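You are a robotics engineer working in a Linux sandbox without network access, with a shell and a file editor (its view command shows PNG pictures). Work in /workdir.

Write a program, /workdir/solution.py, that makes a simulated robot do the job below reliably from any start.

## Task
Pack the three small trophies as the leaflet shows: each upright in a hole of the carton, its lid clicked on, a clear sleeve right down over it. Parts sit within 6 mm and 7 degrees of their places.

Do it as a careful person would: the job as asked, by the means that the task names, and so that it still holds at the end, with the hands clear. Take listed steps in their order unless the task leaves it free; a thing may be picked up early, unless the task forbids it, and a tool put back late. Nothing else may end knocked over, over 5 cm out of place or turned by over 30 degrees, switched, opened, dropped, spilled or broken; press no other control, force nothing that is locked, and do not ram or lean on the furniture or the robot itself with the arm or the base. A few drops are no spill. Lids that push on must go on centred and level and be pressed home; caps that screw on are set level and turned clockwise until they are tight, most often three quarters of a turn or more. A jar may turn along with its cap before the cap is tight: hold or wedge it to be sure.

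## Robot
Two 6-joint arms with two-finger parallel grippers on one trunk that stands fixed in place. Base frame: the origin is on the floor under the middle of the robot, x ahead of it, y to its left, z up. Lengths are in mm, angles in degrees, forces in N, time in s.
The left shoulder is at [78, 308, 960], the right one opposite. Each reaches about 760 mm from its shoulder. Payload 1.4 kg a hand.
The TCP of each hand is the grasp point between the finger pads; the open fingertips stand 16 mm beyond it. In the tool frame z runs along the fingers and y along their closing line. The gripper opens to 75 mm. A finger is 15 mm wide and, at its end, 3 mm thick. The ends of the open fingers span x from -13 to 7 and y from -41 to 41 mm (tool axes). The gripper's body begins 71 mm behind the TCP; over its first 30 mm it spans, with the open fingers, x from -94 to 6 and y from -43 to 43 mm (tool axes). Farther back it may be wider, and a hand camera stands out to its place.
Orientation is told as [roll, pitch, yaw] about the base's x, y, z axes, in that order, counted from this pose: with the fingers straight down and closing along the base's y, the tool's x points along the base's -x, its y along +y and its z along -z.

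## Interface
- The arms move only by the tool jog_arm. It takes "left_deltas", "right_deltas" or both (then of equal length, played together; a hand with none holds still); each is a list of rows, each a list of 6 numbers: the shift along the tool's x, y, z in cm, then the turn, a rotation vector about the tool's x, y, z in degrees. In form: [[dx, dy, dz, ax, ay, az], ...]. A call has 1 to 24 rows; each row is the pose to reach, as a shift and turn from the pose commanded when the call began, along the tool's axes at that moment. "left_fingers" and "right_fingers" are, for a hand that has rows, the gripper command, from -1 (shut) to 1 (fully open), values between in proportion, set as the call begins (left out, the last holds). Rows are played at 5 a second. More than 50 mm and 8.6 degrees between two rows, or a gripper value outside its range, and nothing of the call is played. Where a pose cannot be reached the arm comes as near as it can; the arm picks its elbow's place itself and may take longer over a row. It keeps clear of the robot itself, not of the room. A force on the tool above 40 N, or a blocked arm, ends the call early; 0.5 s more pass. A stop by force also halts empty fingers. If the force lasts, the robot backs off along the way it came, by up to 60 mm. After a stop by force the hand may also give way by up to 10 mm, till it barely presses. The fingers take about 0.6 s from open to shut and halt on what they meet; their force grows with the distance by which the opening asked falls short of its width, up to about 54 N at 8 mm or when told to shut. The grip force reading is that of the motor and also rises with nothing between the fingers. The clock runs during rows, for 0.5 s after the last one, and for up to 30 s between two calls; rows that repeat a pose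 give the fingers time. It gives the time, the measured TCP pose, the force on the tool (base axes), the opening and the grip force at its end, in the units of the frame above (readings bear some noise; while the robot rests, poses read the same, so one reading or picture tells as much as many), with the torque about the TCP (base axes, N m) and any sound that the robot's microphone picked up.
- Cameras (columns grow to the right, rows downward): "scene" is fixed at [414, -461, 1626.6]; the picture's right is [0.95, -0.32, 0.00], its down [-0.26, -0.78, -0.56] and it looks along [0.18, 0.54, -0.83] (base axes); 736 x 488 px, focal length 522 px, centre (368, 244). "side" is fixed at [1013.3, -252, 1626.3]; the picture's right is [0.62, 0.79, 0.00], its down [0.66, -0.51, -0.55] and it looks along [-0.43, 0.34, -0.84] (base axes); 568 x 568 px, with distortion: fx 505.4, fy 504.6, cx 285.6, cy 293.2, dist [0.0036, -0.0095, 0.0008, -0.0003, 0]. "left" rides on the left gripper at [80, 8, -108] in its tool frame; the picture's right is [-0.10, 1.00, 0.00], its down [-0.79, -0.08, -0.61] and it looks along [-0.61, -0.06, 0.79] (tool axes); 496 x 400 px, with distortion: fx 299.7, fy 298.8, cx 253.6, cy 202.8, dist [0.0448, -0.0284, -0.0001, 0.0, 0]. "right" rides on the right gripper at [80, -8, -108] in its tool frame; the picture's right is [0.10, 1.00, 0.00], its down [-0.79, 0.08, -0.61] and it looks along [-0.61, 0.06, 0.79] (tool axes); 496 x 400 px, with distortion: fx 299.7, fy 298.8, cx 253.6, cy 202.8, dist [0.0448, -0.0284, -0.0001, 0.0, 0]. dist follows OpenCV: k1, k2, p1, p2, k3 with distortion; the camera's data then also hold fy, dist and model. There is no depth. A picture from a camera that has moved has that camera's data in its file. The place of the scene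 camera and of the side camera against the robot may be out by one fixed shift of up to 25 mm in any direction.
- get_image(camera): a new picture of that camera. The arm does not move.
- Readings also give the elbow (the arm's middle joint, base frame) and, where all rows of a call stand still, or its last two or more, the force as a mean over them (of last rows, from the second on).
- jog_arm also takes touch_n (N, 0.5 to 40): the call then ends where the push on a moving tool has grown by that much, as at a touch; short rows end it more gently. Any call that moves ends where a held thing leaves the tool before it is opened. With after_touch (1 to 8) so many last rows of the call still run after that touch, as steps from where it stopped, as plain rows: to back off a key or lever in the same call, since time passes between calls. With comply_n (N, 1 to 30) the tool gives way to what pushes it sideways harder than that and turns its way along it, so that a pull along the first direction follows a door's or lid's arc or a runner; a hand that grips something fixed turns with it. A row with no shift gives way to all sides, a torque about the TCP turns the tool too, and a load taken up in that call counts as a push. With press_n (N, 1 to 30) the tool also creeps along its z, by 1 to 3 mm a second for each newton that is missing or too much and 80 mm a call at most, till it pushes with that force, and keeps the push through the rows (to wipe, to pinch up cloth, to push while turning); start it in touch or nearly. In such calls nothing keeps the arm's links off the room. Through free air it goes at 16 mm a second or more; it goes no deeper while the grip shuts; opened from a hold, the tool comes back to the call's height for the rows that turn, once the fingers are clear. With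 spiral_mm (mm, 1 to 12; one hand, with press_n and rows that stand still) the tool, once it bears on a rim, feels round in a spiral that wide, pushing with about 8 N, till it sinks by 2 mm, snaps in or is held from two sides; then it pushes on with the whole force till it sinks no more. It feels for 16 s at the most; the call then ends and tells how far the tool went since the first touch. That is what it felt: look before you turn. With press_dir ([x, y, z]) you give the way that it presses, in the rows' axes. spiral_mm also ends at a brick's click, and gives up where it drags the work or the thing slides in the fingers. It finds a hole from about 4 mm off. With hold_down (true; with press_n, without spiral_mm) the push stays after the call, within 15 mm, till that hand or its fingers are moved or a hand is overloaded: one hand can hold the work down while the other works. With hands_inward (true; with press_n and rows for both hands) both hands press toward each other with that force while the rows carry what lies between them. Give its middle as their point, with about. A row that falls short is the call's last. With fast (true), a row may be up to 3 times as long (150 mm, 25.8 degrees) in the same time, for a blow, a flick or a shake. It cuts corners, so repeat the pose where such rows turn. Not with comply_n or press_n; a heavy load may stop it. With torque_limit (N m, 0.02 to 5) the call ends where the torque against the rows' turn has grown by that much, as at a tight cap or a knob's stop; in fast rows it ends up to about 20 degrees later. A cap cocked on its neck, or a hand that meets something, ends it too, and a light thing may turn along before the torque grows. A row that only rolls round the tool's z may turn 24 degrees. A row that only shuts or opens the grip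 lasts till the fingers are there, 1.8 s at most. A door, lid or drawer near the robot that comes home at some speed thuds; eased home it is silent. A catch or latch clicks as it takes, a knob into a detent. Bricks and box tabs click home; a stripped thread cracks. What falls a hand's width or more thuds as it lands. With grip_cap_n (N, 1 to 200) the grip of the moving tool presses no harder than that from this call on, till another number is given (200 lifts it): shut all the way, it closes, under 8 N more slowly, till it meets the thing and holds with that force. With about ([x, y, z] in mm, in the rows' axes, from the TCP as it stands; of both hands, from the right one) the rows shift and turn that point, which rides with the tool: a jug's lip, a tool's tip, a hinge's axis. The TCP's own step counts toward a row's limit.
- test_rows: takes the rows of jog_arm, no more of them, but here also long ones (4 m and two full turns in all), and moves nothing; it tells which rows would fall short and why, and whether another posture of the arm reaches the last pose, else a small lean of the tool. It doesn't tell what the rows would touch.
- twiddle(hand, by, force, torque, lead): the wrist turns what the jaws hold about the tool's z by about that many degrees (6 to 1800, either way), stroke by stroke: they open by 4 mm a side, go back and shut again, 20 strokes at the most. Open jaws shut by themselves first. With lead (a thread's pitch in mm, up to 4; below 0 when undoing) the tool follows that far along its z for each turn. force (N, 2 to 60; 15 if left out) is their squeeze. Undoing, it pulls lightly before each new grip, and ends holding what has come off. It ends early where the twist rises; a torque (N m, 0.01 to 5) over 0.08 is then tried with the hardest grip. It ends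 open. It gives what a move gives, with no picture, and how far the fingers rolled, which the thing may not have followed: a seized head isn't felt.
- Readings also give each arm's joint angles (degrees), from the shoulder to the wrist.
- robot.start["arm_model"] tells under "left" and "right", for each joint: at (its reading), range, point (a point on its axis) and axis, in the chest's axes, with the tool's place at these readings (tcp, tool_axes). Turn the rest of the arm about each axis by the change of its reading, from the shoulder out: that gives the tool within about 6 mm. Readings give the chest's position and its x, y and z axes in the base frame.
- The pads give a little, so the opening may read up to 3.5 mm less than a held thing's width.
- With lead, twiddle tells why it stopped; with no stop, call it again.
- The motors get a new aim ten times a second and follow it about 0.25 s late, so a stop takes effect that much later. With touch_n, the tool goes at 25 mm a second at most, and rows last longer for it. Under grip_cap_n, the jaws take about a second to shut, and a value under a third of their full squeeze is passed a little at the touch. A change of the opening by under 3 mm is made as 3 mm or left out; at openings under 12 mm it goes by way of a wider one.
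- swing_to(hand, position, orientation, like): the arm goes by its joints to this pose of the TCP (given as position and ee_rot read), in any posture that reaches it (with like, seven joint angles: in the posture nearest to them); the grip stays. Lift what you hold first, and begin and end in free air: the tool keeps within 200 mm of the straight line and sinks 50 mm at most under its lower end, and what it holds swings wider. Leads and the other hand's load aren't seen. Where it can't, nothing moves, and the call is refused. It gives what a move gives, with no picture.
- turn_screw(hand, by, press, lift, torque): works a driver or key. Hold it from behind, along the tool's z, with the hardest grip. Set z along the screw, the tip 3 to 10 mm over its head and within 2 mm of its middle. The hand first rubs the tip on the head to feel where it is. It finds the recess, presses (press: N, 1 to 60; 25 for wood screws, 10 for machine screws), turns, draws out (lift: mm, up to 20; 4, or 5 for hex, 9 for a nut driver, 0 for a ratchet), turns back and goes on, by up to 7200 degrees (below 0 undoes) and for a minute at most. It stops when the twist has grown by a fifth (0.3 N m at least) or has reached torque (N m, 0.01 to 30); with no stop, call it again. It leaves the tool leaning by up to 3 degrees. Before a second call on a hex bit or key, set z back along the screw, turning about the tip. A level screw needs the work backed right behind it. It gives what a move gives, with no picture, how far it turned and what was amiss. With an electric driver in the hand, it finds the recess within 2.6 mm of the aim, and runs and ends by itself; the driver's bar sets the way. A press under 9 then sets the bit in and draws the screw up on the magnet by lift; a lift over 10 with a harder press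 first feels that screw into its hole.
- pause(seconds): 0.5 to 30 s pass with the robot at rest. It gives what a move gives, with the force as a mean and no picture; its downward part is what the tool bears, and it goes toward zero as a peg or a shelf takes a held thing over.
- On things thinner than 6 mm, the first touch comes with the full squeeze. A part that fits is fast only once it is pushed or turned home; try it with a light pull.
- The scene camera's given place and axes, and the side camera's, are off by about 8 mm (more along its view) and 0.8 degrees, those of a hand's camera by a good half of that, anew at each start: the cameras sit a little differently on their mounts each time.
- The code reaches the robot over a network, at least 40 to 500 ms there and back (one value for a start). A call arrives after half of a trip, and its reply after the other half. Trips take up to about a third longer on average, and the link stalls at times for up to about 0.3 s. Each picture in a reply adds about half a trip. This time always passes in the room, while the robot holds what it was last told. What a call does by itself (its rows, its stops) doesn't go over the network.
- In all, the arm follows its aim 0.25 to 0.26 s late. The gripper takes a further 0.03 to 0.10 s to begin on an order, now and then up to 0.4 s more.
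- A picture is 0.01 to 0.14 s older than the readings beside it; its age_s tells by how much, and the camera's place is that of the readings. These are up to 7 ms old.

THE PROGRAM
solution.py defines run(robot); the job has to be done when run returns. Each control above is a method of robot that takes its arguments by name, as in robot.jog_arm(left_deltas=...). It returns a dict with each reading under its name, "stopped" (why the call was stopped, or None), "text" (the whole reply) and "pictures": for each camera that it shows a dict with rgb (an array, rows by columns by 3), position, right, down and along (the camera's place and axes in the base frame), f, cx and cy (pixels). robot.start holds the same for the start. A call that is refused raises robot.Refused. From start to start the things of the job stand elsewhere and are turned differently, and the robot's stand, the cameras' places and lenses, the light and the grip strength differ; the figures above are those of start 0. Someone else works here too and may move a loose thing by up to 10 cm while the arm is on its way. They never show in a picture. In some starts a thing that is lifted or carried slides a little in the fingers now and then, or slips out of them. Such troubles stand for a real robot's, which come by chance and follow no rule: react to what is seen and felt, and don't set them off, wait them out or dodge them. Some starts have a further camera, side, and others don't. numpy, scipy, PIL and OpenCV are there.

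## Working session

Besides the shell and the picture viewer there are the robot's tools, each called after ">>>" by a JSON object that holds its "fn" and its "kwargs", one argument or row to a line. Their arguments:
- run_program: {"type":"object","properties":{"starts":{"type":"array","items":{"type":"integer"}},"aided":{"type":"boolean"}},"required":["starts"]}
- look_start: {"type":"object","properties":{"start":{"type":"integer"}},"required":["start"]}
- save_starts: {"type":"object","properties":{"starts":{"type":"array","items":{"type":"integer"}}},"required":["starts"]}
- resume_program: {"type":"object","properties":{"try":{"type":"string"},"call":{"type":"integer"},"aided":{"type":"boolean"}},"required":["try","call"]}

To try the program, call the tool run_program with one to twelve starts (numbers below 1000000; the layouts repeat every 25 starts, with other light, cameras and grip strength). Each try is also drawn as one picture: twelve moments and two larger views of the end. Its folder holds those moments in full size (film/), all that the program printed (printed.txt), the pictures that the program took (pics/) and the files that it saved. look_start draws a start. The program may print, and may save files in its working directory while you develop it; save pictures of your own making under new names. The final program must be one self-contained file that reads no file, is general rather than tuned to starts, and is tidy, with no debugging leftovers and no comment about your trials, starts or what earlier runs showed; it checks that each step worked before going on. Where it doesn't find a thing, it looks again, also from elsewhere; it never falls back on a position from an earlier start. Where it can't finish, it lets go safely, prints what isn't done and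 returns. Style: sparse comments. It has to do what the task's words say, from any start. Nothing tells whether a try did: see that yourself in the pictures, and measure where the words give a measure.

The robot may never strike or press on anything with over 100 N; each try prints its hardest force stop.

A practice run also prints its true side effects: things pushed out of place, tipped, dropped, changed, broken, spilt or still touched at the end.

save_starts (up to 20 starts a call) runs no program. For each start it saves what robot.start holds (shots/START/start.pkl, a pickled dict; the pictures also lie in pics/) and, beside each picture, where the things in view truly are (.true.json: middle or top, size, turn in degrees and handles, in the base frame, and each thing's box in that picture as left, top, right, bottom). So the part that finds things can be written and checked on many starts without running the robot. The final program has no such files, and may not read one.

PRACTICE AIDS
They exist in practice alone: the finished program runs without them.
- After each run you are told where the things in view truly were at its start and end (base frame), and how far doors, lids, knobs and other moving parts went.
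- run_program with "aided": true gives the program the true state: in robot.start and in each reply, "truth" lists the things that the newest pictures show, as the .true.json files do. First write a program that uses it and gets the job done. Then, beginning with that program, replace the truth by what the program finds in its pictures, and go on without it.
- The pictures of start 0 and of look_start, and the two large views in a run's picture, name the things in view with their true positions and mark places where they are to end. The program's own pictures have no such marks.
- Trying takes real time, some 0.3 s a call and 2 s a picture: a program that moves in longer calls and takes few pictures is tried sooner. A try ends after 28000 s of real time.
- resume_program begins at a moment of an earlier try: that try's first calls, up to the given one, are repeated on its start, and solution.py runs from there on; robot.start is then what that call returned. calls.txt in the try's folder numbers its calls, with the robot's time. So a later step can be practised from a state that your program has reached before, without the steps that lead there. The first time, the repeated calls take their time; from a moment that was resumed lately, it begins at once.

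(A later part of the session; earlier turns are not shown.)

```bash
cd /workdir && cat src/e_plan.py
```

```text
# ---------------------------------------------------------------- planning

def grip(height, tilt, azimuth=0.0, depth=0.0):
    """The tool in a part's frame: on its axis, closing across it, tilted away from pointing down it."""
    return shift(z=height) @ turn("z", azimuth) @ turn("y", 180 - np.asarray(tilt)) @ shift(z=depth)


def holds(height, tilts, depth):
    return grip(height, np.unique(np.r_[tilts, -np.array(tilts)]), 0, depth)


# Ways to hold a part: to set it in its place, and merely to carry it, by its top or low down.
SETTING_HOLDS = {"trophy": holds(141, range(0, 91, 5), -2), "lid": holds(32, range(0, 66, 3), -8), "sleeve": holds(147, range(0, 91, 5), -6)}
TOP_HOLDS = {"trophy": holds(141, range(40, 116, 5), -3)}
LOW_HOLDS = {"trophy": holds(13, range(70, 141, 5), -10)}
APPROACH, UNEXPLORED = 50.0, 925.0


def width(kind, hold):
    return 2 * np.interp(along(hold, 6)[2], *np.reshape(SHAPES[kind], (-1, 2)).T)


def opening(kind, hold):
    return min(width(kind, hold) + 20, OPEN)


def at_top(kind, grips):
    return grips[..., 2, 3] > 0.7 * SHAPES[kind][-1][2]


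class Space:
    """What stands where, and how the arms get round it."""

    def __init__(self, arms):
        self.arms, self.things, self.bench = arms, [], None
        self.random = np.random.default_rng(0)

    def other(self, arm):
        return self.arms[arm is self.arms[0]]

    def all(self, kind):
        return [t for t in self.things if t.kind == kind]

    def distance(self, points, skip=()):
        """Distance to the table, the robot's stand, the things and the unexplored space round them."""
        if self.bench is None:
            return points[..., 2] - UNEXPLORED
        x, y, z = np.moveaxis(place(inv(self.bench), points), -1, 0)
        out = np.minimum.reduce([z, outside(points[..., 0] - 135, points[..., 2] - 905),
                                 outside(points[..., 0] - 110, np.abs(points[..., 1]) - 130),
                                 outside(440 - np.abs(x - 275), z - 75), outside(425 - x, z - 12),
                                 outside(x + 270, z - 220), outside(x - 340, 165 + 0.25 * z - y, z - 270)])
        for thing in self.things:
            if thing not in skip:
                near = norm(points - thing.middle, axis=-1) < (170 if thing.kind in SHAPES else 280)
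                out[near] = np.minimum(out[near], thing.distance(points[near]))
        return out

    def clearance(self, arm, q, gap=None, load=None, skip=(), alone=False):
        """The least distance of an arm and its load (thing, hold) from all else, for a stack of postures."""
        thing, hold = load or (arm.held, arm.hold)
        points, radii = arm.balls(q, arm.gap if gap is None else gap, place(hold, thing.skin()) if thing else np.zeros((0, 3)))
        distance = self.distance(points, [thing, *skip])
        if not alone:
            distance = np.minimum(distance, self.other(arm).distance(points))
        return (distance - radii).min(-1)

    def route(self, arm, goal, gap=None, margin=22.0):
        """Postures that lead to the goal; the margin shrinks toward ends that lie close to something."""
        ends = np.array([arm.q, goal])
        marks = vec([0, 87, -44, 0], 0, [0, -117, -166, 100])
        tight, at = self.clearance(arm, ends, gap), place(arm.forward(ends), marks)

        def free(q):
            away = norm(place(arm.forward(q), marks)[:, None] - at, axis=-1).max(-1)
            return self.clearance(arm, q, gap) > np.minimum((tight - 2 + 0.15 * away).min(1), margin)

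        def joined(a, b):
            return free(np.linspace(a, b, 7)[1:-1]).all() and free(np.linspace(a, b, int(np.abs(a - b).sum() / 2.5) + 3)).all()

        if joined(*ends):
            return [goal]
        tools = arm.forward(ends)
        back, up = grid([0, 40, 90], [0, 40, 90, 160])
        vias = [arm.inverse(shift(z=up) @ tool @ shift(z=-back)) for tool in tools]
        blend = ends[0] + self.random.random((240, 1)) * (ends[1] - ends[0])
        vias = np.vstack(vias + [blend + self.random.random((240, 1)) * self.random.normal([0, -35, 0, 0, 0, 0], [25, 20, 30, 40, 15, 15], (240, 6))])
        vias = vias[arm.room(vias) > 0]
        vias = vias[free(vias)]
        lengths = norm((vias[:, None] - ends) * [1, 1, 1, 0.6, 0.5, 0.3], axis=-1)
        reached = [[], []]
        for via in vias[np.argsort(lengths.sum(1))][:90]:
            sees = [joined(end, via) for end in ends]
            if all(sees):
                return [via, goal]
            for k in np.flatnonzero(sees):
                reached[k].append(via)
                for partner in reached[1 - k][-3:]:
                    if joined(via, partner):
                        return [partner, via, goal] if k else [via, partner, goal]
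        if margin > 4:
            return self.route(arm, goal, gap, 0.4 * margin)
        raise NoWay(f"no free way for the {arm.side} arm")

    def travel(self, arm, goal, gap=None):
        arm.follow(self.route(arm, goal, gap), 0.7 if arm.held else 1.0, gap)

    def park(self, arm):
        rest = np.array([-12, -15, 95, 60, 90, 0.0])
        if np.abs(arm.q - rest).max() > 3:
            self.travel(arm, rest)

    def viewpoint(self, view, points, distance, elevation, unlike=(), skip=(), busy=None):
        """A posture from which the view's camera shows the points, and from another side than the eyes `unlike`.

        `busy` are postures that the other arm is about to take.
        """
        arm, other, centre = view.arm, self.other(view.arm), points.mean(0)
        azimuth, rise, far, roll, up, aside = self.random.uniform([0, 12, -0.3, 0, -10, -22], [360, 85, 1.1, 360, 26, 22], (40000, 6)).T
        cameras = shift(*centre) @ grip(0, rise - 90, azimuth, -distance * np.exp(far)) @ turn("z", roll) @ turn("x", -up) @ turn("y", aside)
        q = arm.inverse(cameras @ inv(arm.mount))
        able = arm.room(q) > 5
        cost = (3 * np.abs(far) + np.abs(rise - elevation) / 30 + norm(q - arm.q, axis=1) / 200)[able]
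        cameras, q = cameras[able], q[able]
        if len(q) == 0:
            return None
        cost += 8 * (1 - sample(view.free(12), view.pixels(place(inv(cameras), points))).mean(1))
        for eye in unlike:
            cost += 2.5 * (unit(cameras[:, :3, 3] - centre) @ unit(eye - centre)) ** 4
        order, busy, found = np.argsort(cost)[:3000], [other.q] if busy is None else busy, []
        for batch in np.array_split(order, 1 + len(order) // 200):
            batch = batch[self.clearance(arm, q[batch], OPEN) > 25]
            for posture in busy:
                balls, radii = arm.balls(q[batch], OPEN)
                batch = batch[(other.distance(balls, posture, OPEN) - radii).min(-1) > 30]
            for i in batch[:40]:
                blocked = hidden(cameras[i, :3, 3], points, [t for t in self.things if t not in skip], other, busy[0], other.gap)
                found.append((cost[i] + 8 * blocked.mean(), i))
            if len(found) >= 40:
                break
        return q[min(found)[1]] if found else None

    def rate(self, arm, thing, frame, grips, lift, straight=1.0):
        """For each hold on a part at this frame: its cost (infinite if it can't be done) and the best tool pose."""
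        tools = frame @ turn("z", np.arange(0, 360, 4)) @ grips[:, None]
        q = arm.inverse(np.array([tools, shift(z=lift) @ tools, tools @ shift(z=-APPROACH)]))
        room, roll = arm.room(q).min(0), np.abs(tools[..., 2, 1])
        cost = np.exp(-np.abs(room) / 15) + 3 * np.exp(-np.abs(room) / 5) + 8 * roll + straight * np.abs(q[0, ..., 4] - 90) / 80
        able = (room > 0) & (roll < 0.45)
        cost[~able] = np.inf
        if able.any():
            clear = self.clearance(arm, q[:, able], opening(thing.kind, grips[0]), (None, None), [thing], alone=True)
            clear = (clear.T / [1, 2, 2]).min(1)
            cost[able] += np.where(clear > 0.5, 12 / (np.abs(clear) + 2), np.inf)
        return cost.min(1), tools[np.arange(len(grips)), cost.argmin(1)]

    def meeting(self, giver, grips, costs):
        """The poses of both tools at which the other hand can take the giver's part by one of these holds."""
        draw, count = self.random, 100000
        taker, part = self.other(giver), giver.held
        gap = max(opening(part.kind, hold) for hold in (grips[0], inv(giver.hold)))
        pairings = (giver.hold @ turn("z", np.arange(0, 360, 6)) @ grips[:, None]).reshape(-1, 4, 4)
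        balls = taker.hand_balls(gap)
        apart = np.min([(hand_distance(place(shift(z=a) @ pairings @ shift(z=-b), balls[:, :3]), gap) - balls[:, 3]).min(1)
                        for a, b in ((0, 0), (APPROACH, 0), (0, APPROACH))], 0)
        costs = np.where(apart > 10, np.repeat(costs, 60) + 25 / np.abs(apart), np.inf)
        if costs.min() == np.inf:
            return None
        liking = np.exp(costs.min() - costs)
        chosen = draw.choice(len(costs), count, p=liking / liking.sum())
        spots = draw.uniform([-80, -100, 100], [420, 130, 300], (count, 3))
        gives = (self.bench @ pose(position=spots) @ turn("z", draw.uniform(0, 360, count)) @ turn("y", draw.uniform(0, 170, count))
                 @ shift(z=-80) @ turn("z", draw.uniform(0, 360, count)) @ inv(giver.hold))
        takes = gives @ pairings[chosen]
        room = np.minimum(giver.room(giver.inverse(gives)), taker.room(taker.inverse(takes)))
        cost = np.where(room > 5, costs[chosen] + 2 * np.exp(-np.abs(room) / 15) + spots[:, 2] / 200, np.inf)
        for i in np.argsort(cost)[:min(400, np.isfinite(cost).sum())]:
            giving, taking = giver.inverse(gives[i] @ shift(z=[0, -APPROACH])), taker.inverse(takes[i] @ shift(z=[0, -APPROACH]))
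            points, radii = taker.balls(taking, gap)
            if (min(giver.room(giving).min(), taker.room(taking).min()) > 3
                    and all((giver.distance(points, q, gap) - radii * 1.15).min() > 8 for q in giving)
                    and self.clearance(giver, giving, gap, alone=True).min() > 20
                    and self.clearance(taker, taking, gap, skip=[part], alone=True).min() > 20):
                return gives[i], takes[i]
        return None
```

```bash
cd /workdir && cat src/f_look.py
```

```text
# ---------------------------------------------------------------- keeping track

PARTS = ("trophy", "lid", "sleeve")
WAYS = turn("z", np.arange(0, 360, 3))
LYING_TROPHY = shift(z=20) @ turn("y", 85.5) @ shift(z=-128)
# How each thing may rest on the bench: as it is supplied, then as it may lie after a fall.
STANCES = {
    "crate": [(shift(z=np.arange(-40, 41, 10))[:, None] @ WAYS[np.r_[-30:30]]).reshape(-1, 4, 4)],
    "carton": [WAYS[np.r_[-30:30]]],
    "trophy": [shift(z=6) @ WAYS @ LYING_TROPHY],
    "lid": [shift(z=[3]), shift(z=[CELL_FLOOR]), shift(z=20) @ WAYS[::6] @ turn("y", 123) @ shift(z=-8)],
    "sleeve": [shift(z=[3]), shift(z=SLEEVE_RADIUS) @ WAYS[:60] @ turn("y", 90) @ shift(z=-SLEEVE_HEIGHT / 2)],
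}
SWEEP = np.array([(0, 100, 60, 105, -20), (18, 85, 72, 75, 40), (-14, 100, 58, 90, 0), (24, 76, 70, 110, -50), (14, 84, 46, 80, 20)])
SWEEP_TURNS = {"left": np.array([-55, -25, 0, 25, 45]), "right": np.array([-15, 0, 18, 35, 52])}


class Scene(Space):
    """Finds the things with the hand cameras. The bench frame is where the crate first stood, x along the table."""

    def __init__(self, robot):
        super().__init__([Arm(robot, "left"), Arm(robot, "right")])
        self.robot, self.calibration, self.last_view = robot, Calibration(self.arms), {}
        self.carton, self.clicked = None, set()

    def picture(self, arm):
        self.last_view[arm] = View(self.robot.get_image(camera=arm.side)["pictures"][arm.side], arm, self.other(arm))
        return self.last_view[arm]

    @property
    def area(self):
        return self.bench @ shift(-190, -270), (910, 540)

    def placed(self, kind, cell):
        return next((t for t in self.all(kind) if t.cell == cell), None)

    def seat(self, kind, cell):
        if kind == "lid":
            return self.placed("trophy", cell).frame @ shift(z=TROPHY_HEIGHT - LID_PLUG)
        return self.carton.frame @ shift(CELLS[cell, 0], 0, HOLE_FLOOR if kind == "trophy" else CELL_FLOOR)

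    def open_cells(self, kind):
        below = PARTS[:PARTS.index(kind)]
        return [cell for cell in range(3) if all(self.placed(k, cell) for k in below) and not self.placed(kind, cell)]

    def seated(self, part, cell):
        off = inv(self.seat(part.kind, cell)) @ part.frame
        return norm(off[:2, 3]) < 5 and abs(off[2, 3]) < 5 and lean(off) < 5

    def explore(self):
        """Calibrates the arms on pictures from high above the table, and finds the bench by the crate."""
        views = []
        for more in (0, 12, -12):
            for arm in self.arms:
                self.park(arm)
            for arm in self.arms:
                for q in np.c_[SWEEP_TURNS[arm.side] + more, SWEEP]:
                    self.travel(arm, q, OPEN)
                    views.append(self.picture(arm))
                self.park(arm)
                views.append(self.picture(arm))
                self.calibration.measure_fingers(arm, views[-6:])
            self.calibration.solve(views[-12:], [60, 30, 12, 6, 3, 2])
            self.things = self.seek("crate", views, 1, [], [], shift(60, 800, 740) @ turn("z", -90), (1500, 900))
            if self.things:
                self.bench = moved_onto(self.things[0].frame, shift(*self.things[0].frame[:3, 3]))
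                self.things += self.seek("lid", views, 3, [], self.things, *self.area)
                return
        raise Trouble("the crate is nowhere to be seen")

    def look_round(self, widely):
        """Pictures of each stretch of the bench from several sides, taken with the free hands."""
        spots = place(inv(self.bench), np.array([thing.middle for thing in self.things]))
        tray = spots[spots[:, 0] > 430, 1]
        tray = (tray.min() + tray.max()) / 2 if len(tray) else 30
        stretches = [(vec(*grid([-100, 0, 100], [-70, 0, 70]), 25), 280), (vec(*grid([190, 300, 410], [-70, 30]), 40), 280),
                     (vec(*grid([490, 600], tray + np.array([-120, 0, 120]), [15, 160])), 380)]
        views, eyes, free = [], [[], [], []], [arm for arm in self.arms if not arm.held]
        for arm in free:
            self.park(arm)
        for arm in free:
            for k in [0, 0, 1, 1, 2] if arm.side == "left" else [2, 2, 2, 1, 1, 0]:
                points, distance = stretches[k]
                points = place(self.bench, points + widely * self.random.normal(0, [50, 70, 0], points.shape))
                parts = [t for t in self.things if t.kind in PARTS]
                q = self.viewpoint(self.last_view[arm], points, distance + 60 * widely, 65, eyes[k], parts)
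                if q is not None:
                    with contextlib.suppress(NoWay):
                        self.travel(arm, q, OPEN)
                        views.append(self.picture(arm))
                        eyes[k].append(views[-1].frame[:3, 3])
            self.park(arm)
        if len(views) < 2:
            raise Trouble("no free view of the bench")
        return views

    def seek(self, kind, views, count, guesses, known, corner, extent):
        """Up to `count` things of a kind, at the guessed frames or anywhere in an area."""
        found, tried = [], []
        for stances in STANCES[kind]:
            if len(found) >= count:
                break
            for frame in guesses + search(kind, views, stances, known, 2 * count + 1, corner, extent):
                tried.append(Thing(kind, frame))
                locate(tried[-1], views, resting(tried[-1], 8, 3 if kind in PARTS else 8), known, 16 if kind == "crate" else 8)
            found, guesses = [], []
            for thing in sorted(tried, key=lambda t: -t.evidence):
                core = np.array([thing.frame[:3, 3], thing.middle, 2 * thing.middle - thing.frame[:3, 3]])
                if thing.evidence > 1 and all(t.distance(core).min() > 3 for t in found + known if t.kind == kind):
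                    found.append(thing)
        return found[:count]

    def survey(self, widely=False):
        """Looks round and finds all things anew, but for those in hand and the trophies with their lids on."""
        views = self.look_round(widely)
        if self.carton is None:
            self.calibration.solve(views, [12, 6, 3, 2, 1.5, 1.5])
        area, held = self.area, [arm.held for arm in self.arms if arm.held]
        known = self.seek("crate", views, 1, [t.frame for t in self.all("crate")], held, *area) or self.all("crate")
        cartons = self.seek("carton", views, 1, [t.frame for t in self.all("carton")], [t for t in self.things if t is not self.carton], *area)
        if not cartons:
            raise Trouble("the carton is nowhere to be seen")
        done = [t for t in self.things if t.cell in self.clicked and t.kind != "sleeve"]
        for thing in done:
            thing.frame = cartons[0].frame @ inv(self.carton.frame) @ thing.frame
        loose = [t for t in self.things if t.cell is None and t not in held]
        self.carton, self.things = cartons[0], known + cartons + held + done
        for kind in PARTS:
            cells = self.open_cells(kind)
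            guesses = [self.seat(kind, cell) for cell in cells] + [t.frame for t in loose if t.kind == kind]
            for part in self.seek(kind, views, 3 - len(self.all(kind)), guesses, self.things, *area):
                part.cell = next((cell for cell in cells if kind != "lid" and self.seated(part, cell)), None)
                self.things.append(part)

    def track(self, arms, things, priors):
        """Measures things afresh, as seen from the first arm; returns how far they lie from where they were thought."""
        views, before = [self.picture(arm) for arm in arms], [thing.frame for thing in things]
        for thing, prior in zip(things, priors):
            locate(thing, views, prior, self.things)
        fit(things, views, priors, self.things, 4)
        missing = [thing.kind for thing in things if thing.evidence < 1]
        for thing, frame in zip(things, before):
            if missing:
                thing.frame = frame
            elif thing is self.carton:
                for part in (t for t in self.things if t.cell is not None and t not in things):
                    part.frame = thing.frame @ inv(frame) @ part.frame
        if missing:
            raise Trouble(f"the {missing[0]} is not where it was")
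        return max(norm(thing.middle - Thing(thing.kind, frame).middle) for thing, frame in zip(things, before))
```

```bash
cd /workdir && cat src/g_job.py
```

```text
# ---------------------------------------------------------------- the job

GRIP_FORCE = {"trophy": 25, "lid": 200, "sleeve": 10}
LIFT = {"trophy": 70, "lid": 40, "sleeve": 40}
# Heights over its seat at which a part is lined up; from ENTRY on, the seat guides it.
STOPS = {"trophy": (50, 28), "lid": (28, 12), "sleeve": (178, 102, 22)}
ENTRY = {"trophy": 15, "lid": 3, "sleeve": 7}


class Job(Scene):
    def __init__(self, robot):
        super().__init__(robot)
        self.vacated, self.in_a_row = [], 0

    def grasp(self, arm, part, tool):
        """Takes a part from where it rests, or from the other hand."""
        other, hold = self.other(arm), inv(tool) @ part.frame
        gap = opening(part.kind, inv(hold))
        for _ in range(4):
            self.travel(arm, arm.inverse(part.frame @ inv(hold) @ shift(z=-APPROACH)), gap)
            eyes, prior = ([arm, other], gripped(other, 2)) if other.held is part else ([arm], resting(part, 6))
            if self.track(eyes, [part], [prior]) < 6:
                break
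        else:
            raise Trouble(f"the {part.kind} does not keep still")
        tool = part.frame @ inv(hold)
        for back in (APPROACH / 2, 0):
            arm.glide(tool @ shift(z=-back))
            arm.settle(tool @ shift(z=-back), within=1.3, tries=2)
        arm.send([arm.aim], 0, grip_cap_n=GRIP_FORCE[part.kind])
        height = along(inv(hold), 6)[2]
        if abs(arm.gap - width(part.kind, inv(hold))) > 6:
            self.let_go(arm, gap)
            raise Trouble(f"the {arm.side} hand missed the {part.kind}")
        hold = inv(arm.tool) @ part.frame @ shift(z=height)
        centred = shift(*hold[:3, 3] * [1, 0, 1]) @ turn("y", np.degrees(np.arctan2(hold[0, 2], hold[2, 2])))
        part.frame = arm.tool @ moved_onto(hold, centred) @ shift(z=-height)
        arm.take(part)

    def let_go(self, arm, least_gap=0.0):
        arm.held = None
        arm.send([arm.aim], max(arm.gap + 20, least_gap))
        arm.glide(arm.tool @ shift(z=-APPROACH))

    def rate_seat(self, arm, part, cell, grips):
        return self.rate(arm, part, self.seat(part.kind, cell), grips, STOPS[part.kind][0], 6 if part.kind == "lid" else 1)

    def rank_cells(self, kind):
        """A handicap for each open cell: how much harder the others get once it is filled."""
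        ghosts = {cell: Thing(kind, self.seat(kind, cell)) for cell in self.open_cells(kind)}

        def effort(cell):
            return np.mean([min(8, self.rate_seat(arm, ghosts[cell], cell, SETTING_HOLDS[kind])[0].min()) for arm in self.arms])

        now, harm = {cell: effort(cell) for cell in ghosts}, {}
        for cell, ghost in ghosts.items():
            self.things.append(ghost)
            harm[cell] = sum(effort(later) - now[later] for later in ghosts if later != cell)
            self.things.pop()
        return harm

    def setting_costs(self, arm, part, cells):
        return np.min([self.rate_seat(arm, part, cell, SETTING_HOLDS[part.kind])[0] + handicap for cell, handicap in cells.items()], 0)

    def fetch(self, parts, cells):
        """Picks up the part that takes the least trouble to get to one of the cells."""
        kind, options = parts[0].kind, []
        sets = {arm: self.setting_costs(arm, parts[0], cells) for arm in self.arms}
        for arm, part in itertools.product(self.arms, parts):
            lift = STOPS[kind][0] if self.over_carton(part) else LIFT[kind]
            # A part at the end of the reach goes first, while the way to it is free.
            urgency = max(min(norm((part.frame - a.base)[:2, 3]) for a in self.arms) - 720, 0) / 4
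            # A part held low has to change hands once, one held by its top twice; the last resort is to put it down on the way.
            for grips, onward in ((SETTING_HOLDS, sets[arm]), (LOW_HOLDS, sets[self.other(arm)].min() + 3.5), (TOP_HOLDS, sets[arm].min() + 7)):
                if kind in grips:
                    costs, tools = self.rate(arm, part, part.frame, grips[kind], lift)
                    costs += np.minimum(onward, 20) - urgency + self.in_a_row * (self.random.random(len(costs)) + self.random.random())
                    options.append((costs.min(), arm, part, tools[costs.argmin()], lift))
        cost, arm, part, tool, lift = min(options, key=lambda option: option[0])
        if cost == np.inf:
            raise Trouble(f"no {kind} can be reached")
        self.park(self.other(arm))
        self.grasp(arm, part, tool)
        if lean(part.frame) < 5 and not self.over_carton(part):
            self.vacated.append(part.frame[:3, 3])
        arm.glide(shift(z=lift) @ arm.tool)

    def over_carton(self, part):
        return (np.abs(place(inv(self.carton.frame), part.middle)[0, :2]) < [135, 55]).all()

    def hand_over(self, giver, cells):
        taker, part = self.other(giver), giver.held
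        if part.kind not in LOW_HOLDS:
            meeting = None
        elif at_top(part.kind, inv(giver.hold)):
            grips = LOW_HOLDS[part.kind]
            meeting = self.meeting(giver, grips, 2 * np.abs(grips[:, 2, 2] - 0.3) + self.setting_costs(giver, part, cells).min())
        else:
            meeting = self.meeting(giver, SETTING_HOLDS[part.kind], self.setting_costs(taker, part, cells))
        if meeting is None:
            return self.put_down(giver)
        gives, takes = meeting
        self.park(taker)
        self.travel(giver, giver.inverse(gives))
        self.grasp(taker, part, giver.tool @ inv(gives) @ takes)
        self.let_go(giver)
        self.park(giver)

    def put_down(self, arm):
        """Lays the held part on a free spot, if it can be where the other hand reaches it."""
        part, options = arm.held, []
        for spot in [*self.vacated, *place(self.bench, self.random.uniform([180, -90, 0], [400, 130, 0], (60, 3)))]:
            frame = shift(*spot) @ turn("z", self.random.uniform(0, 360)) @ (LYING_TROPHY if part.kind == "trophy" else np.eye(4))
            if self.distance(place(frame, part.skin()) * [1, 1, 0] + along(self.bench, 32) * UP, [part]).min() > 15:
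                costs, tools = self.rate(arm, part, frame, inv(arm.hold)[None], 60)
                again = self.rate(self.other(arm), part, frame, SETTING_HOLDS[part.kind], 60)[0].min()
                options.append((costs[0] + min(again, 10), tools[0]))
        cost, tool = min(options, key=lambda option: option[0], default=(np.inf, None))
        if cost == np.inf:
            raise Trouble(f"no room to put the {part.kind} down")
        self.park(self.other(arm))
        self.travel(arm, arm.inverse(shift(z=60) @ tool))
        arm.glide(tool)
        self.let_go(arm)

    def line_up(self, arm, cell, base, height, within):
        """Brings the held part over its seat, as both cameras see them; returns the tool's pose at the seat."""
        part = arm.held
        for _ in range(5):
            self.track([arm, self.other(arm)], [part, base], [gripped(arm), resting(base, 4)])
            seat = self.seat(part.kind, cell)
            goal, off = moved_onto(part.frame, seat) @ inv(arm.hold), inv(seat) @ part.frame
            if norm(off[:2, 3]) < within and lean(off) < 2 * within:
                return goal
            if norm(off[:2, 3]) > 4 or lean(off) > 2:
                arm.glide(shift(z=height) @ goal)
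            arm.settle(shift(z=height) @ goal, arm.hold[:3, 3], 0.7)
        raise Trouble(f"the {part.kind} will not line up")

    def lower(self, arm, cell, base):
        part = arm.held
        stops, entry = STOPS[part.kind], ENTRY[part.kind]
        for height, lower in zip(stops, stops[1:]):
            arm.glide(shift(z=lower) @ self.line_up(arm, cell, base, height, 3))
        goal = self.line_up(arm, cell, base, stops[-1], 1.2)
        for height in np.linspace(stops[-1], entry, 5)[1:]:
            arm.settle(shift(z=height) @ goal, arm.hold[:3, 3], 0.7, 1)
        if (inv(self.seat(part.kind, cell)) @ part.frame)[2, 3] > entry + 4:
            raise Trouble(f"the {part.kind} does not go in")
        if part.kind == "lid":
            if not arm.press(part.frame[:3, 3], 22):
                raise Trouble("the lid does not click")
            self.clicked.add(cell)
            part.frame = moved_onto(part.frame, self.seat("lid", cell))
        else:
            arm.glide(shift(z=-1) @ goal, 0.2)
            self.track([arm, self.other(arm)], [part, base], [gripped(arm), resting(base, 4)])
            if not self.seated(part, cell):
                raise Trouble(f"the {part.kind} does not go right down")

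    def set_in(self, arm, cell, tool):
        """Sets the held part in its place while the other hand watches."""
        part, watcher = arm.held, self.other(arm)
        base, hover = self.placed("trophy", cell) if part.kind == "lid" else self.carton, shift(z=STOPS[part.kind][0]) @ tool
        self.park(watcher)
        self.travel(arm, arm.inverse(hover))
        heights, radius, distance, elevation = {"trophy": ((35, 70), 25, 200, 45), "lid": ((-15, 25), 22, 160, 30), "sleeve": ((15, 25, 160), 36, 260, 35)}[part.kind]
        points = place(self.seat(part.kind, cell), np.vstack([radius * SQUARE + z * UP for z in heights]))
        busy = arm.inverse(np.array([shift(z=STOPS[part.kind][-1]) @ tool, hover, tool, tool @ shift(z=-APPROACH)]))
        own = [part] + [t for t in self.things if t.cell == cell]
        q = self.viewpoint(self.last_view[watcher], points, distance, elevation, [(tool @ arm.mount)[:3, 3]], own, busy)
        if q is not None:
            self.travel(watcher, q, OPEN)
        try:
            self.lower(arm, cell, base)
        except Trouble:
            arm.glide(shift(z=max(hover[2, 3] - arm.tool[2, 3], 5)) @ arm.tool)
            raise
        part.cell = cell
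        self.let_go(arm)
        self.track([arm, watcher], [part, base], [resting(part, 3, 5), resting(base, 3)])
        if not self.seated(part, cell):
            self.clicked -= {cell} if part.kind == "lid" else set()
            raise Trouble(f"the {part.kind} did not stay in its place")

    def advance(self, kind):
        """Takes the next step toward having one more part of a kind in its place."""
        cells, arm = self.rank_cells(kind), next((arm for arm in self.arms if arm.held), None)
        if arm is None:
            parts = [part for part in self.all(kind) if part.cell is None]
            if not parts:
                raise Trouble(f"a {kind} is nowhere to be seen")
            return self.fetch([part for part in parts if self.over_carton(part)] or parts, cells)
        if arm.held.kind != kind:
            return self.put_down(arm)
        rated = {cell: self.rate_seat(arm, arm.held, cell, inv(arm.hold)[None]) for cell in cells}
        cell = min(cells, key=lambda cell: rated[cell][0][0] + cells[cell])
        costs, tools = rated[cell]
        return self.set_in(arm, cell, tools[0]) if costs[0] < np.inf else self.hand_over(arm, cells)

    def pack(self):
        self.explore()
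        troubles, fresh = 0, False
        for _ in range(70):
            try:
                if not fresh:
                    self.survey(widely=self.in_a_row > 1)
                    fresh = True
                kind = next((kind for kind in PARTS if self.open_cells(kind)), None)
                if kind is None:
                    return
                self.advance(kind)
                self.in_a_row = 0
            except Trouble as trouble:
                print(f"Trying again: {trouble}.")
                troubles, self.in_a_row, fresh = troubles + 1, self.in_a_row + 1, False
                if troubles > MOST_TROUBLES or self.in_a_row > 4:
                    break
        raise Trouble("too much went wrong")

    def withdraw(self):
        for arm in sorted(self.arms, key=lambda arm: arm.held is not None):
            with contextlib.suppress(Trouble):
                if arm.held:
                    self.put_down(arm)
                self.park(arm)


MOST_TROUBLES = 20


def run(robot):
    job = Job(robot)
    try:
        job.pack()
    except (Trouble, robot.Refused) as trouble:
        print(f"Giving up: {trouble}.")
    job.withdraw()
    missing = [f"{kind} in cell {cell + 1}" for kind in PARTS for cell in range(3) if not job.placed(kind, cell)]
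    print("Not done: " + ", ".join(missing) + "." if missing else "All three trophies are packed.")
```

```bash
cd /workdir && cat dev.py aid.py build.sh lg.sh ed.py ld.py fake.py fk.sh
```

```text
# ---- dev harness
import pickle, sys, time, traceback
np.set_printoptions(suppress=True, precision=2, linewidth=200)
class Rec:
    def __init__(s, robot):
        s.r = robot; s.start = robot.start; s.Refused = robot.Refused; s.log = [robot.start]; s.last = robot.start
    def __getattr__(s, n):
        def f(**k):
            r = getattr(s.r, n)(**k); r['call'] = (n, dict(k)); s.log.append(r); s.last = r
            if n == 'get_image': r['tag'] = ''; print(f'  #{len(s.log)-1} pic', k['camera'])
            else:
                sd = 'right' if 'right_deltas' in k else 'left'
                ex = {a: b for a, b in r.items() if a not in s.start and 'allow' not in a and 'mean force' not in a and a not in ('call', 'truth')}
                print(f'  #{len(s.log)-1} t={r["clock"]}', sd[0], len(k.get(sd + '_deltas', [])), {a: (np.round(b, 2).tolist()) for a, b in k.items() if 'deltas' not in a} or '', 'p', r[sd + '_position'], 'F', r[sd + '_contact_force'], 'gap', r[sd + '_finger_gap'], r[sd + '_finger_force'], r['stopped'] or '', ex or '')
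            sys.stdout.flush()
            return r
        return f
def harness(body):
    def run(robot):
        out = sys.stdout; sys.stdout = open('log.txt', 'w'); rb = Rec(robot)
        try: body(rb)
        except Exception: traceback.print_exc(file=sys.stdout); traceback.print_exc(file=out)
        finally: pickle.dump(rb.log, open('log.pkl', 'wb')); sys.stdout.flush(); sys.stdout = out
    return run
CAL = pickle.load(open('/workdir/cal2.pkl','rb'))
def setup(rb, s):
    A = [Arm(rb,'left'), Arm(rb,'right')]
    for a,(o,m) in zip(A, CAL[s]): a.offsets, a.mount_error = o, m
    W = Space(A); W.rb = rb; W.d = np.array({13:(-8.4,2,-7.5),3:(-6.5,0,-11),24:(-17,3.5,-7)}[s],float); sync(W); return W, A[0], A[1]
KIND = {'three-cell carton':'carton','small crate':'crate','small trophy':'trophy','small lid':'lid','clear sleeve':'sleeve'}
def sync(W):
    for t in W.rb.last['truth']:
        k = KIND.get(t['name'])
        if not k: continue
        c = np.array(t['centre']) + W.d
        old = [u for u in W.all(k) if norm(along(u.frame,t['size'][2]/2)-c) < (40 if k in SHAPES else 200)]
        f = shift(*c) @ turn('z', t['yaw'] + ((188 if t['centre'][1]>380 else 172) if k=='trophy' else 0)) @ turn('y', t['tilt']) @ shift(z=-t['size'][2]/2)
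        if k=='trophy' and t['tilt']>70: f = shift(z=-5.5) @ f
        if old: old[0].frame = f
        else: W.things.append(Thing(k, f))
    W.carton = W.all('carton')[0]; W.crate = W.all('crate')[0]; W.table = W.carton.frame[2,3]
def show(W, *kinds):
    print('TRUTH', [(KIND[t['name']][:2], *[int(v) for v in t['centre']], int(t['yaw']), t['tilt']) for t in W.rb.last['truth'] if KIND.get(t['name']) in kinds and (t['centre'][2] > 772 or 'carton' in t['name'])])
def at(p, pitch, yaw=0): return shift(*p) @ grip(0, pitch, yaw)
def go(W, a, T, gap=None, back=35, skip=()):
    q = a.inverse(T); c = W.clearance(a, q[None], gap, skip=skip)[0]
    print('go', q, 'room', a.room(q), 'clear', c)
    if c < -3: raise Trouble('goal collides')
    W.travel(a, a.inverse(T @ shift(z=-back)), gap); a.glide(T); a.settle(T); print('  err', to_step(inv(T) @ a.tool))
def G(rows): return grip(rows[:,0], rows[:,1], 0, rows[:,2])
def push(a, F, point, q0):
    ax, at_ = a.axes(a.q); return q0 + np.degrees((ax * np.cross((point - at_) / 1000, F)).sum(1) / [80,80,80,10,10,10])
def seat(W, a, th, goal, lift):
    T = goal @ turn('z', np.arange(0, 360, 5)) @ inv(a.hold); q = a.inverse(T)
    sc = np.minimum(np.minimum(a.room(q), a.room(a.inverse(shift(z=lift) @ T))), 30) + np.minimum(W.clearance(a, q, APPROACH_GAP[th.kind], (None, None), [th]), 30) - abs(q[:,4]-90)*.1 - abs(q[:,5])*.05
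    return T[sc.argmax()]
def resume(rb, run):
    print(list(rb.start)); log = pickle.load(open(f'/workdir/runs/{run}/log.pkl','rb')); now = rb.start; rb.start = rb.last = log[0]
    W, L, R = setup(rb, int(run.split('start')[1])); rb.last = now; rb.log = log
    for a in W.arms: a.read(now); a.aim = a.motor.copy()
    return W, L, R
#!/bin/bash
cd /workdir; cat src/[a-z]_*.py "$@" > solution.py; python3 -m py_compile solution.py
#!/bin/bash
cat /workdir/runs/$1*/log.txt | sed "s/'left_fingers'/f/;s/'right_fingers'/f/;s/'grip_cap_n'/cap/;s/  */ /g" | grep -v ' pic ' | cut -c1-${2:-220}
def sub(path, old, new, count=1):
    path={'a':'a_geom','b':'b_arm','c':'c_calib','d':'d_see','e':'e_plan','f':'f_look','g':'g_job'}[path]; path=f'/workdir/src/{path}.py'
    s=open(path).read(); assert old in s, (path, old); open(path,'w').write(s.replace(old,new,count))
def block(path, start, end, new):
    p={'a':'a_geom','b':'b_arm','c':'c_calib','d':'d_see','e':'e_plan','f':'f_look','g':'g_job'}[path]; p=f'/workdir/src/{p}.py'
    s=open(p).read(); i=s.index(start); j=s.index(end,i+1) if end else len(s); open(p,'w').write(s[:i]+new+s[j:])
import pickle,time,types,glob,sys
for f in sorted(glob.glob('/workdir/src/[a-z]_*.py')): exec(compile(open(f).read(),f,'exec'))
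np.set_printoptions(suppress=True,precision=2,linewidth=220)
from sheet import sheet
def loadlog(run): return pickle.load(open(glob.glob(f'/workdir/runs/{run}*/log.pkl')[0],'rb'))
def track(run,side):
    log=loadlog(run); a=Arm(types.SimpleNamespace(start=log[0]),side); T=a.forward(a.aim)
    for i,r in enumerate(log[1:],1):
        n,k=r['call']
        if 'clock' not in r: continue
        a.read(r)
        if side+'_deltas' in k: T=T@from_step(np.array(k[side+'_deltas'][-1])*[10,10,10,1,1,1])
        elif n!='pause': continue
        ax,at=a.axes(a.motor); p=a.forward(a.motor)[:3,3]
        tau=(ax*(np.cross((p-at)/1000,r[side+'_contact_force'])+r[side+'_wrist_torque'])).sum(1)
        yield i,r,a.inverse(T),a.motor,tau
exec(open('/workdir/aid.py').read())
def views(run,first=None,cal=True):
    log=loadlog(run); s=int(glob.glob(f'/workdir/runs/{run}*')[0].split('start')[1]); rb=types.SimpleNamespace(start=log[0],last=log[0]); W,L,R=setup(rb,s); V=[]
    for i,r in enumerate(log):
        if 'clock' in r:
            for a in W.arms: a.read(r)
        if 'tag' in r:
            c=list(r['pictures'])[0]; k=c=='right'; v=View(r['pictures'][c],W.arms[k],W.arms[1-k]); v.i=i; v.truth=r.get('truth'); V.append(v)
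    return W,V
def overlay(v,things,others=(),z=2,crop=None):
    im=cv2.resize((255*(v.rgb[...,::-1]/255.)**.75).astype(np.uint8),None,fx=z,fy=z,interpolation=cv2.INTER_CUBIC); U=[]
    for t in things:
        eye=v.frame[:3,3]; p,n,c=outline(t.kind,place(inv(t.frame),eye)[0]); p=place(t.frame,p); u=v.project(p)
        ok=(sample(v.layers()[2],u)>.99)&~hidden(eye,p,[o for o in others if o is not t],*v.other)
        for a in u[ok]: cv2.circle(im,tuple(((a+.5)*z*16-8).astype(int)),16,(0,0,255),-1,cv2.LINE_AA,4); U.append(a)
    if crop and U:
        U=np.array(U); c=(U.max(0)+U.min(0))/2*z; h=(np.ptp(U,axis=0).max()/2+10)*z; k=crop/2/h
        im=cv2.warpAffine(im,np.array([[k,0,crop/2-k*c[0]],[0,k,crop/2-k*c[1]]]),(crop,crop))
    elif crop: return None
    return im
import os
def survey(run):
    log=loadlog(run); rb=types.SimpleNamespace(start=log[0],last=log[0]); A=[Arm(rb,'left'),Arm(rb,'right')]; V=[]
    for i,r in enumerate(log):
        if 'clock' in r:
            for a in A: a.read(r)
        if 'tag' in r:
            c=list(r['pictures'])[0]; k=c=='right'; v=View(r['pictures'][c],A[k],A[1-k]); v.i=i; V.append(v)
    f=f'/tmp/cal_{run}.pkl'
    if not os.path.exists(f):
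        C=Calibration(A)
        for a in A: C.measure_fingers(a,[v for v in V[:12] if v.arm is a])
        for v in V[:22]: C.add(v)
        C.solve([60,30,12,6,3,2,1.5,1.5]); pickle.dump([np.r_[a.offsets,a.mount_error,a.base_error] for a in A],open(f,'wb'))
    for a,o in zip(A,pickle.load(open(f,'rb'))): a.correct(o)
    W=Space(A); W.rb=rb; W.d=np.zeros(3); return W,V
R18=[f'018_start{s}/' for s in (2,64,22,17,35,0,8,34)]
def loadlog(run): return pickle.load(open(glob.glob(f'/workdir/runs/{run}'+('' if 'start' in run else '*')+'/log.pkl')[0],'rb'))
R18=[r[:-1] for r in R18]
def planmap(views,corner,extent,colour,level,others,cell=1.5):
    size=tuple(int(e/cell) for e in extent); height,width=views[0].rgb.shape[:2]; pixels=vec(np.arange(4,width,8),np.arange(4,height,8)[:,None]); total=0; floor=corner@shift(z=level)
    for view in views:
        st=np.maximum(-view.rays(pixels)[...,2],0); ground=view.on_plane(pixels[st>.4],floor[2,3]); st[st>.4]*=~hidden(view.frame[:3,3],ground,others,*view.other)
        weight=view.layers()[2]*cv2.resize(np.float32(ramp(st,.4,1)**2),(width,height))
        warp=view.lens@(inv(view.frame)@floor)[:3,[0,1,3]]*[cell,cell,1]
        total+=cv2.warpPerspective(cv2.merge([cv2.blur(view.colour(colour),(3,3))*weight,weight]),warp,size,flags=cv2.INTER_LINEAR|cv2.WARP_INVERSE_MAP)*(view.frame[2,3]>floor[2,3]+30)
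    return (total[...,0]/(total[...,1]+.05))[::-1]
def grey(a): return cv2.cvtColor(np.uint8(np.clip(a,0,1)*255),cv2.COLOR_GRAY2BGR)
def sideimg(t,v,H,R,k=8):
    eye=place(inv(t.frame),v.frame[:3,3])[0]; s=unit(np.cross(UP,eye)); h,r=np.meshgrid(np.arange(-8,H+8,1/k),np.arange(-R,R,1/k))
    u=v.project(place(t.frame,r[...,None]*s+h[...,None]*UP)); w=sample(v.layers()[2],u)[...,None]*np.exp(-((h-eye[2])/norm(eye[:2])/.3)**2)[...,None]
    return np.dstack([sample(v.rgb.astype(np.float32),u)[...,::-1]*w,w])
def sideshow(tot,kind,H,R,k=8):
    im=np.uint8(255*np.clip(tot[...,:3]/(tot[...,3:]+1e-6)/255,0,1)**.7)
    for z0,r0,z1,r1,c in SURFACES[kind]:
        for s in (-1,1): cv2.line(im,(int((z0+8)*k),int((R+s*r0)*k)),(int((z1+8)*k),int((R+s*r1)*k)),(0,0,255) if c is not None else (255,255,255),1)
    for z in range(0,H+1,10): cv2.putText(im,str(z),(int((z+8)*k),14),0,.45,(255,255,255)); cv2.line(im,(int((z+8)*k),0),(int((z+8)*k),30),(255,255,255))
    return im
# offline planning test on saved starts: kinematic robot, truth instead of pictures
exec(open('ld.py').read())
import common, traceback
class Fake:
    class Refused(Exception): pass
    def __init__(s,n):
        s.start=dict(common.start(n)); s.start['truth']=common.truth(n); s.last=s.start; s.st=dict(s.start); s.t=0
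    def jog_arm(s,**k):
        for a in s.job.arms:
            if a.side+'_deltas' in k:
                R=np.array(k[a.side+'_deltas'])*[10,10,10,1,1,1]; F=from_step(np.vstack([np.zeros(6),R])); d=to_step(inv(F[:-1])@F[1:])
                if norm(d[:,:3],axis=1).max()>50 or norm(d[:,3:],axis=1).max()>8.6: raise s.Refused('row too long')
                T=a.forward(a.aim)@F[-1]@turn('y',180); s.t+=len(R)*.2+.8
                s.st[a.side+'_position']=T[:3,3]; s.st[a.side+'_ee_rot']=Rotation.from_matrix(T[:3,:3]).as_euler('xyz',degrees=True)
                if a.side+'_fingers' in k:
                    g=(k[a.side+'_fingers']+1)*37.5
                    if g==0:
                        p=along(a.tool,5); t=min([t for t in s.job.things if t.kind in SHAPES],key=lambda t:t.distance(p[None])[0]); g=2*np.interp(place(inv(t.frame),p)[0,2],*np.reshape(SHAPES[t.kind],(-1,2)).T)
                    s.st[a.side+'_finger_gap']=g
        return dict(s.st,text='',stopped=None,heard='snap')
class FJ(Job):
    def picture(s,arm):
        T=arm.forward(arm.motor)@arm.nominal_mount; p=dict(s.robot.start['pictures'][arm.side],right=T[:3,0],down=T[:3,1],along=T[:3,2],position=T[:3,3])
        s.last_view[arm]=View(p,arm,s.other(arm)); return s.last_view[arm]
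    def explore(s):
        for a in s.arms: a.correct(np.r_[s.random.normal(0,[.3,.7,.7,2,2,2]),np.zeros(12)]); a.read(s.robot.start); a.aim=a.motor.copy()
        for a in s.arms: s.park(a)
        for a in s.arms:
            for q in np.c_[SWEEP_TURNS[a.side],SWEEP]: s.travel(a,q,OPEN)
            s.park(a); s.picture(a)
        s.rb=s.robot; s.d=np.zeros(3); sync(s); s.bench=s.crate.frame; s.out=[str([len(s.all(k)) for k in PARTS]).replace('[3, 3, 3]','')]
    def survey(s,widely=False):
        for a in s.arms:
            if not a.held: s.park(a)
    def track(s,*a): return 0
    def grasp(s,arm,part,tool):
        h=inv(part.frame)@tool; s.out.append(f'{part.kind[0]}{arm.side[0].upper()}{"^" if at_top(part.kind,h) else "_"}{(180-lean(h))*np.sign(-h[2,0]):.0f}'); super().grasp(arm,part,tool)
    def set_in(s,arm,cell,tool):
        c=s.clearance(arm,arm.inverse(tool)[None],opening(arm.held.kind,inv(arm.hold)),(None,None),[arm.held],True)[0]; s.out[-1]+=f'>{cell}'+(f'(c{c:.0f})' if c<4 else ''); super().set_in(arm,cell,tool)
        w=s.other(arm); d=norm((w.tool@w.mount-tool)[:3,3])
        if d>330: s.out[-1]+=f'(w{d:.0f})'
    def viewpoint(s,*a):
        q=super().viewpoint(*a)
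        if q is None: s.out.append('NOVIEW')
        return q
    def route(s,arm,goal,gap=None,margin=22.):
        try: return super().route(arm,goal,gap,margin)
        except NoWay:
            if margin<10: s.out.append(f'[{arm.q.round()}->{goal.round()} {s.clearance(arm,np.array([arm.q,goal]),gap)} {s.clearance(arm,np.array([arm.q,goal]),gap,alone=True)}]')
            raise
    def put_down(s,arm): s.out.append('PUT'); super().put_down(arm)
MOST_TROUBLES=1; Arm.FRICTION_LAG=np.zeros(6)
if __name__=='__main__':
  for n in eval(sys.argv[1]):
    if len({t['name'] for t in common.truth(n)}&set(KIND))<5: continue
    rb=Fake(n); J=rb.job=FJ(rb); J.random=np.random.default_rng(n); t0=time.time(); J.out=[]; print=lambda *a:J.out.append('!'+a[0][14:])
    try: J.pack()
    except Trouble as e: J.out.append('FAIL '+str(e))
    except Exception: traceback.print_exc()
    sys.stdout.write(f'{n} {" ".join(J.out)} {rb.t:.0f}s {time.time()-t0:.0f}\n'); sys.stdout.flush()
#!/bin/bash
cd /workdir; export OMP_NUM_THREADS=1 OPENBLAS_NUM_THREADS=1; python3 fake.py "range($1,$2,2)" > /tmp/o1 & python3 fake.py "range($1+1,$2,2)" > /tmp/o2; wait; cat /tmp/o1 /tmp/o2 | sort -n > /tmp/fk.txt; grep -E '!|PUT|NOVIEW|FAIL|s[LR]_' /tmp/fk.txt | sed 's/  */ /g'; echo total $(wc -l < /tmp/fk.txt) doubles $(grep -o 'tR_' /tmp/fk.txt | wc -l)
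```

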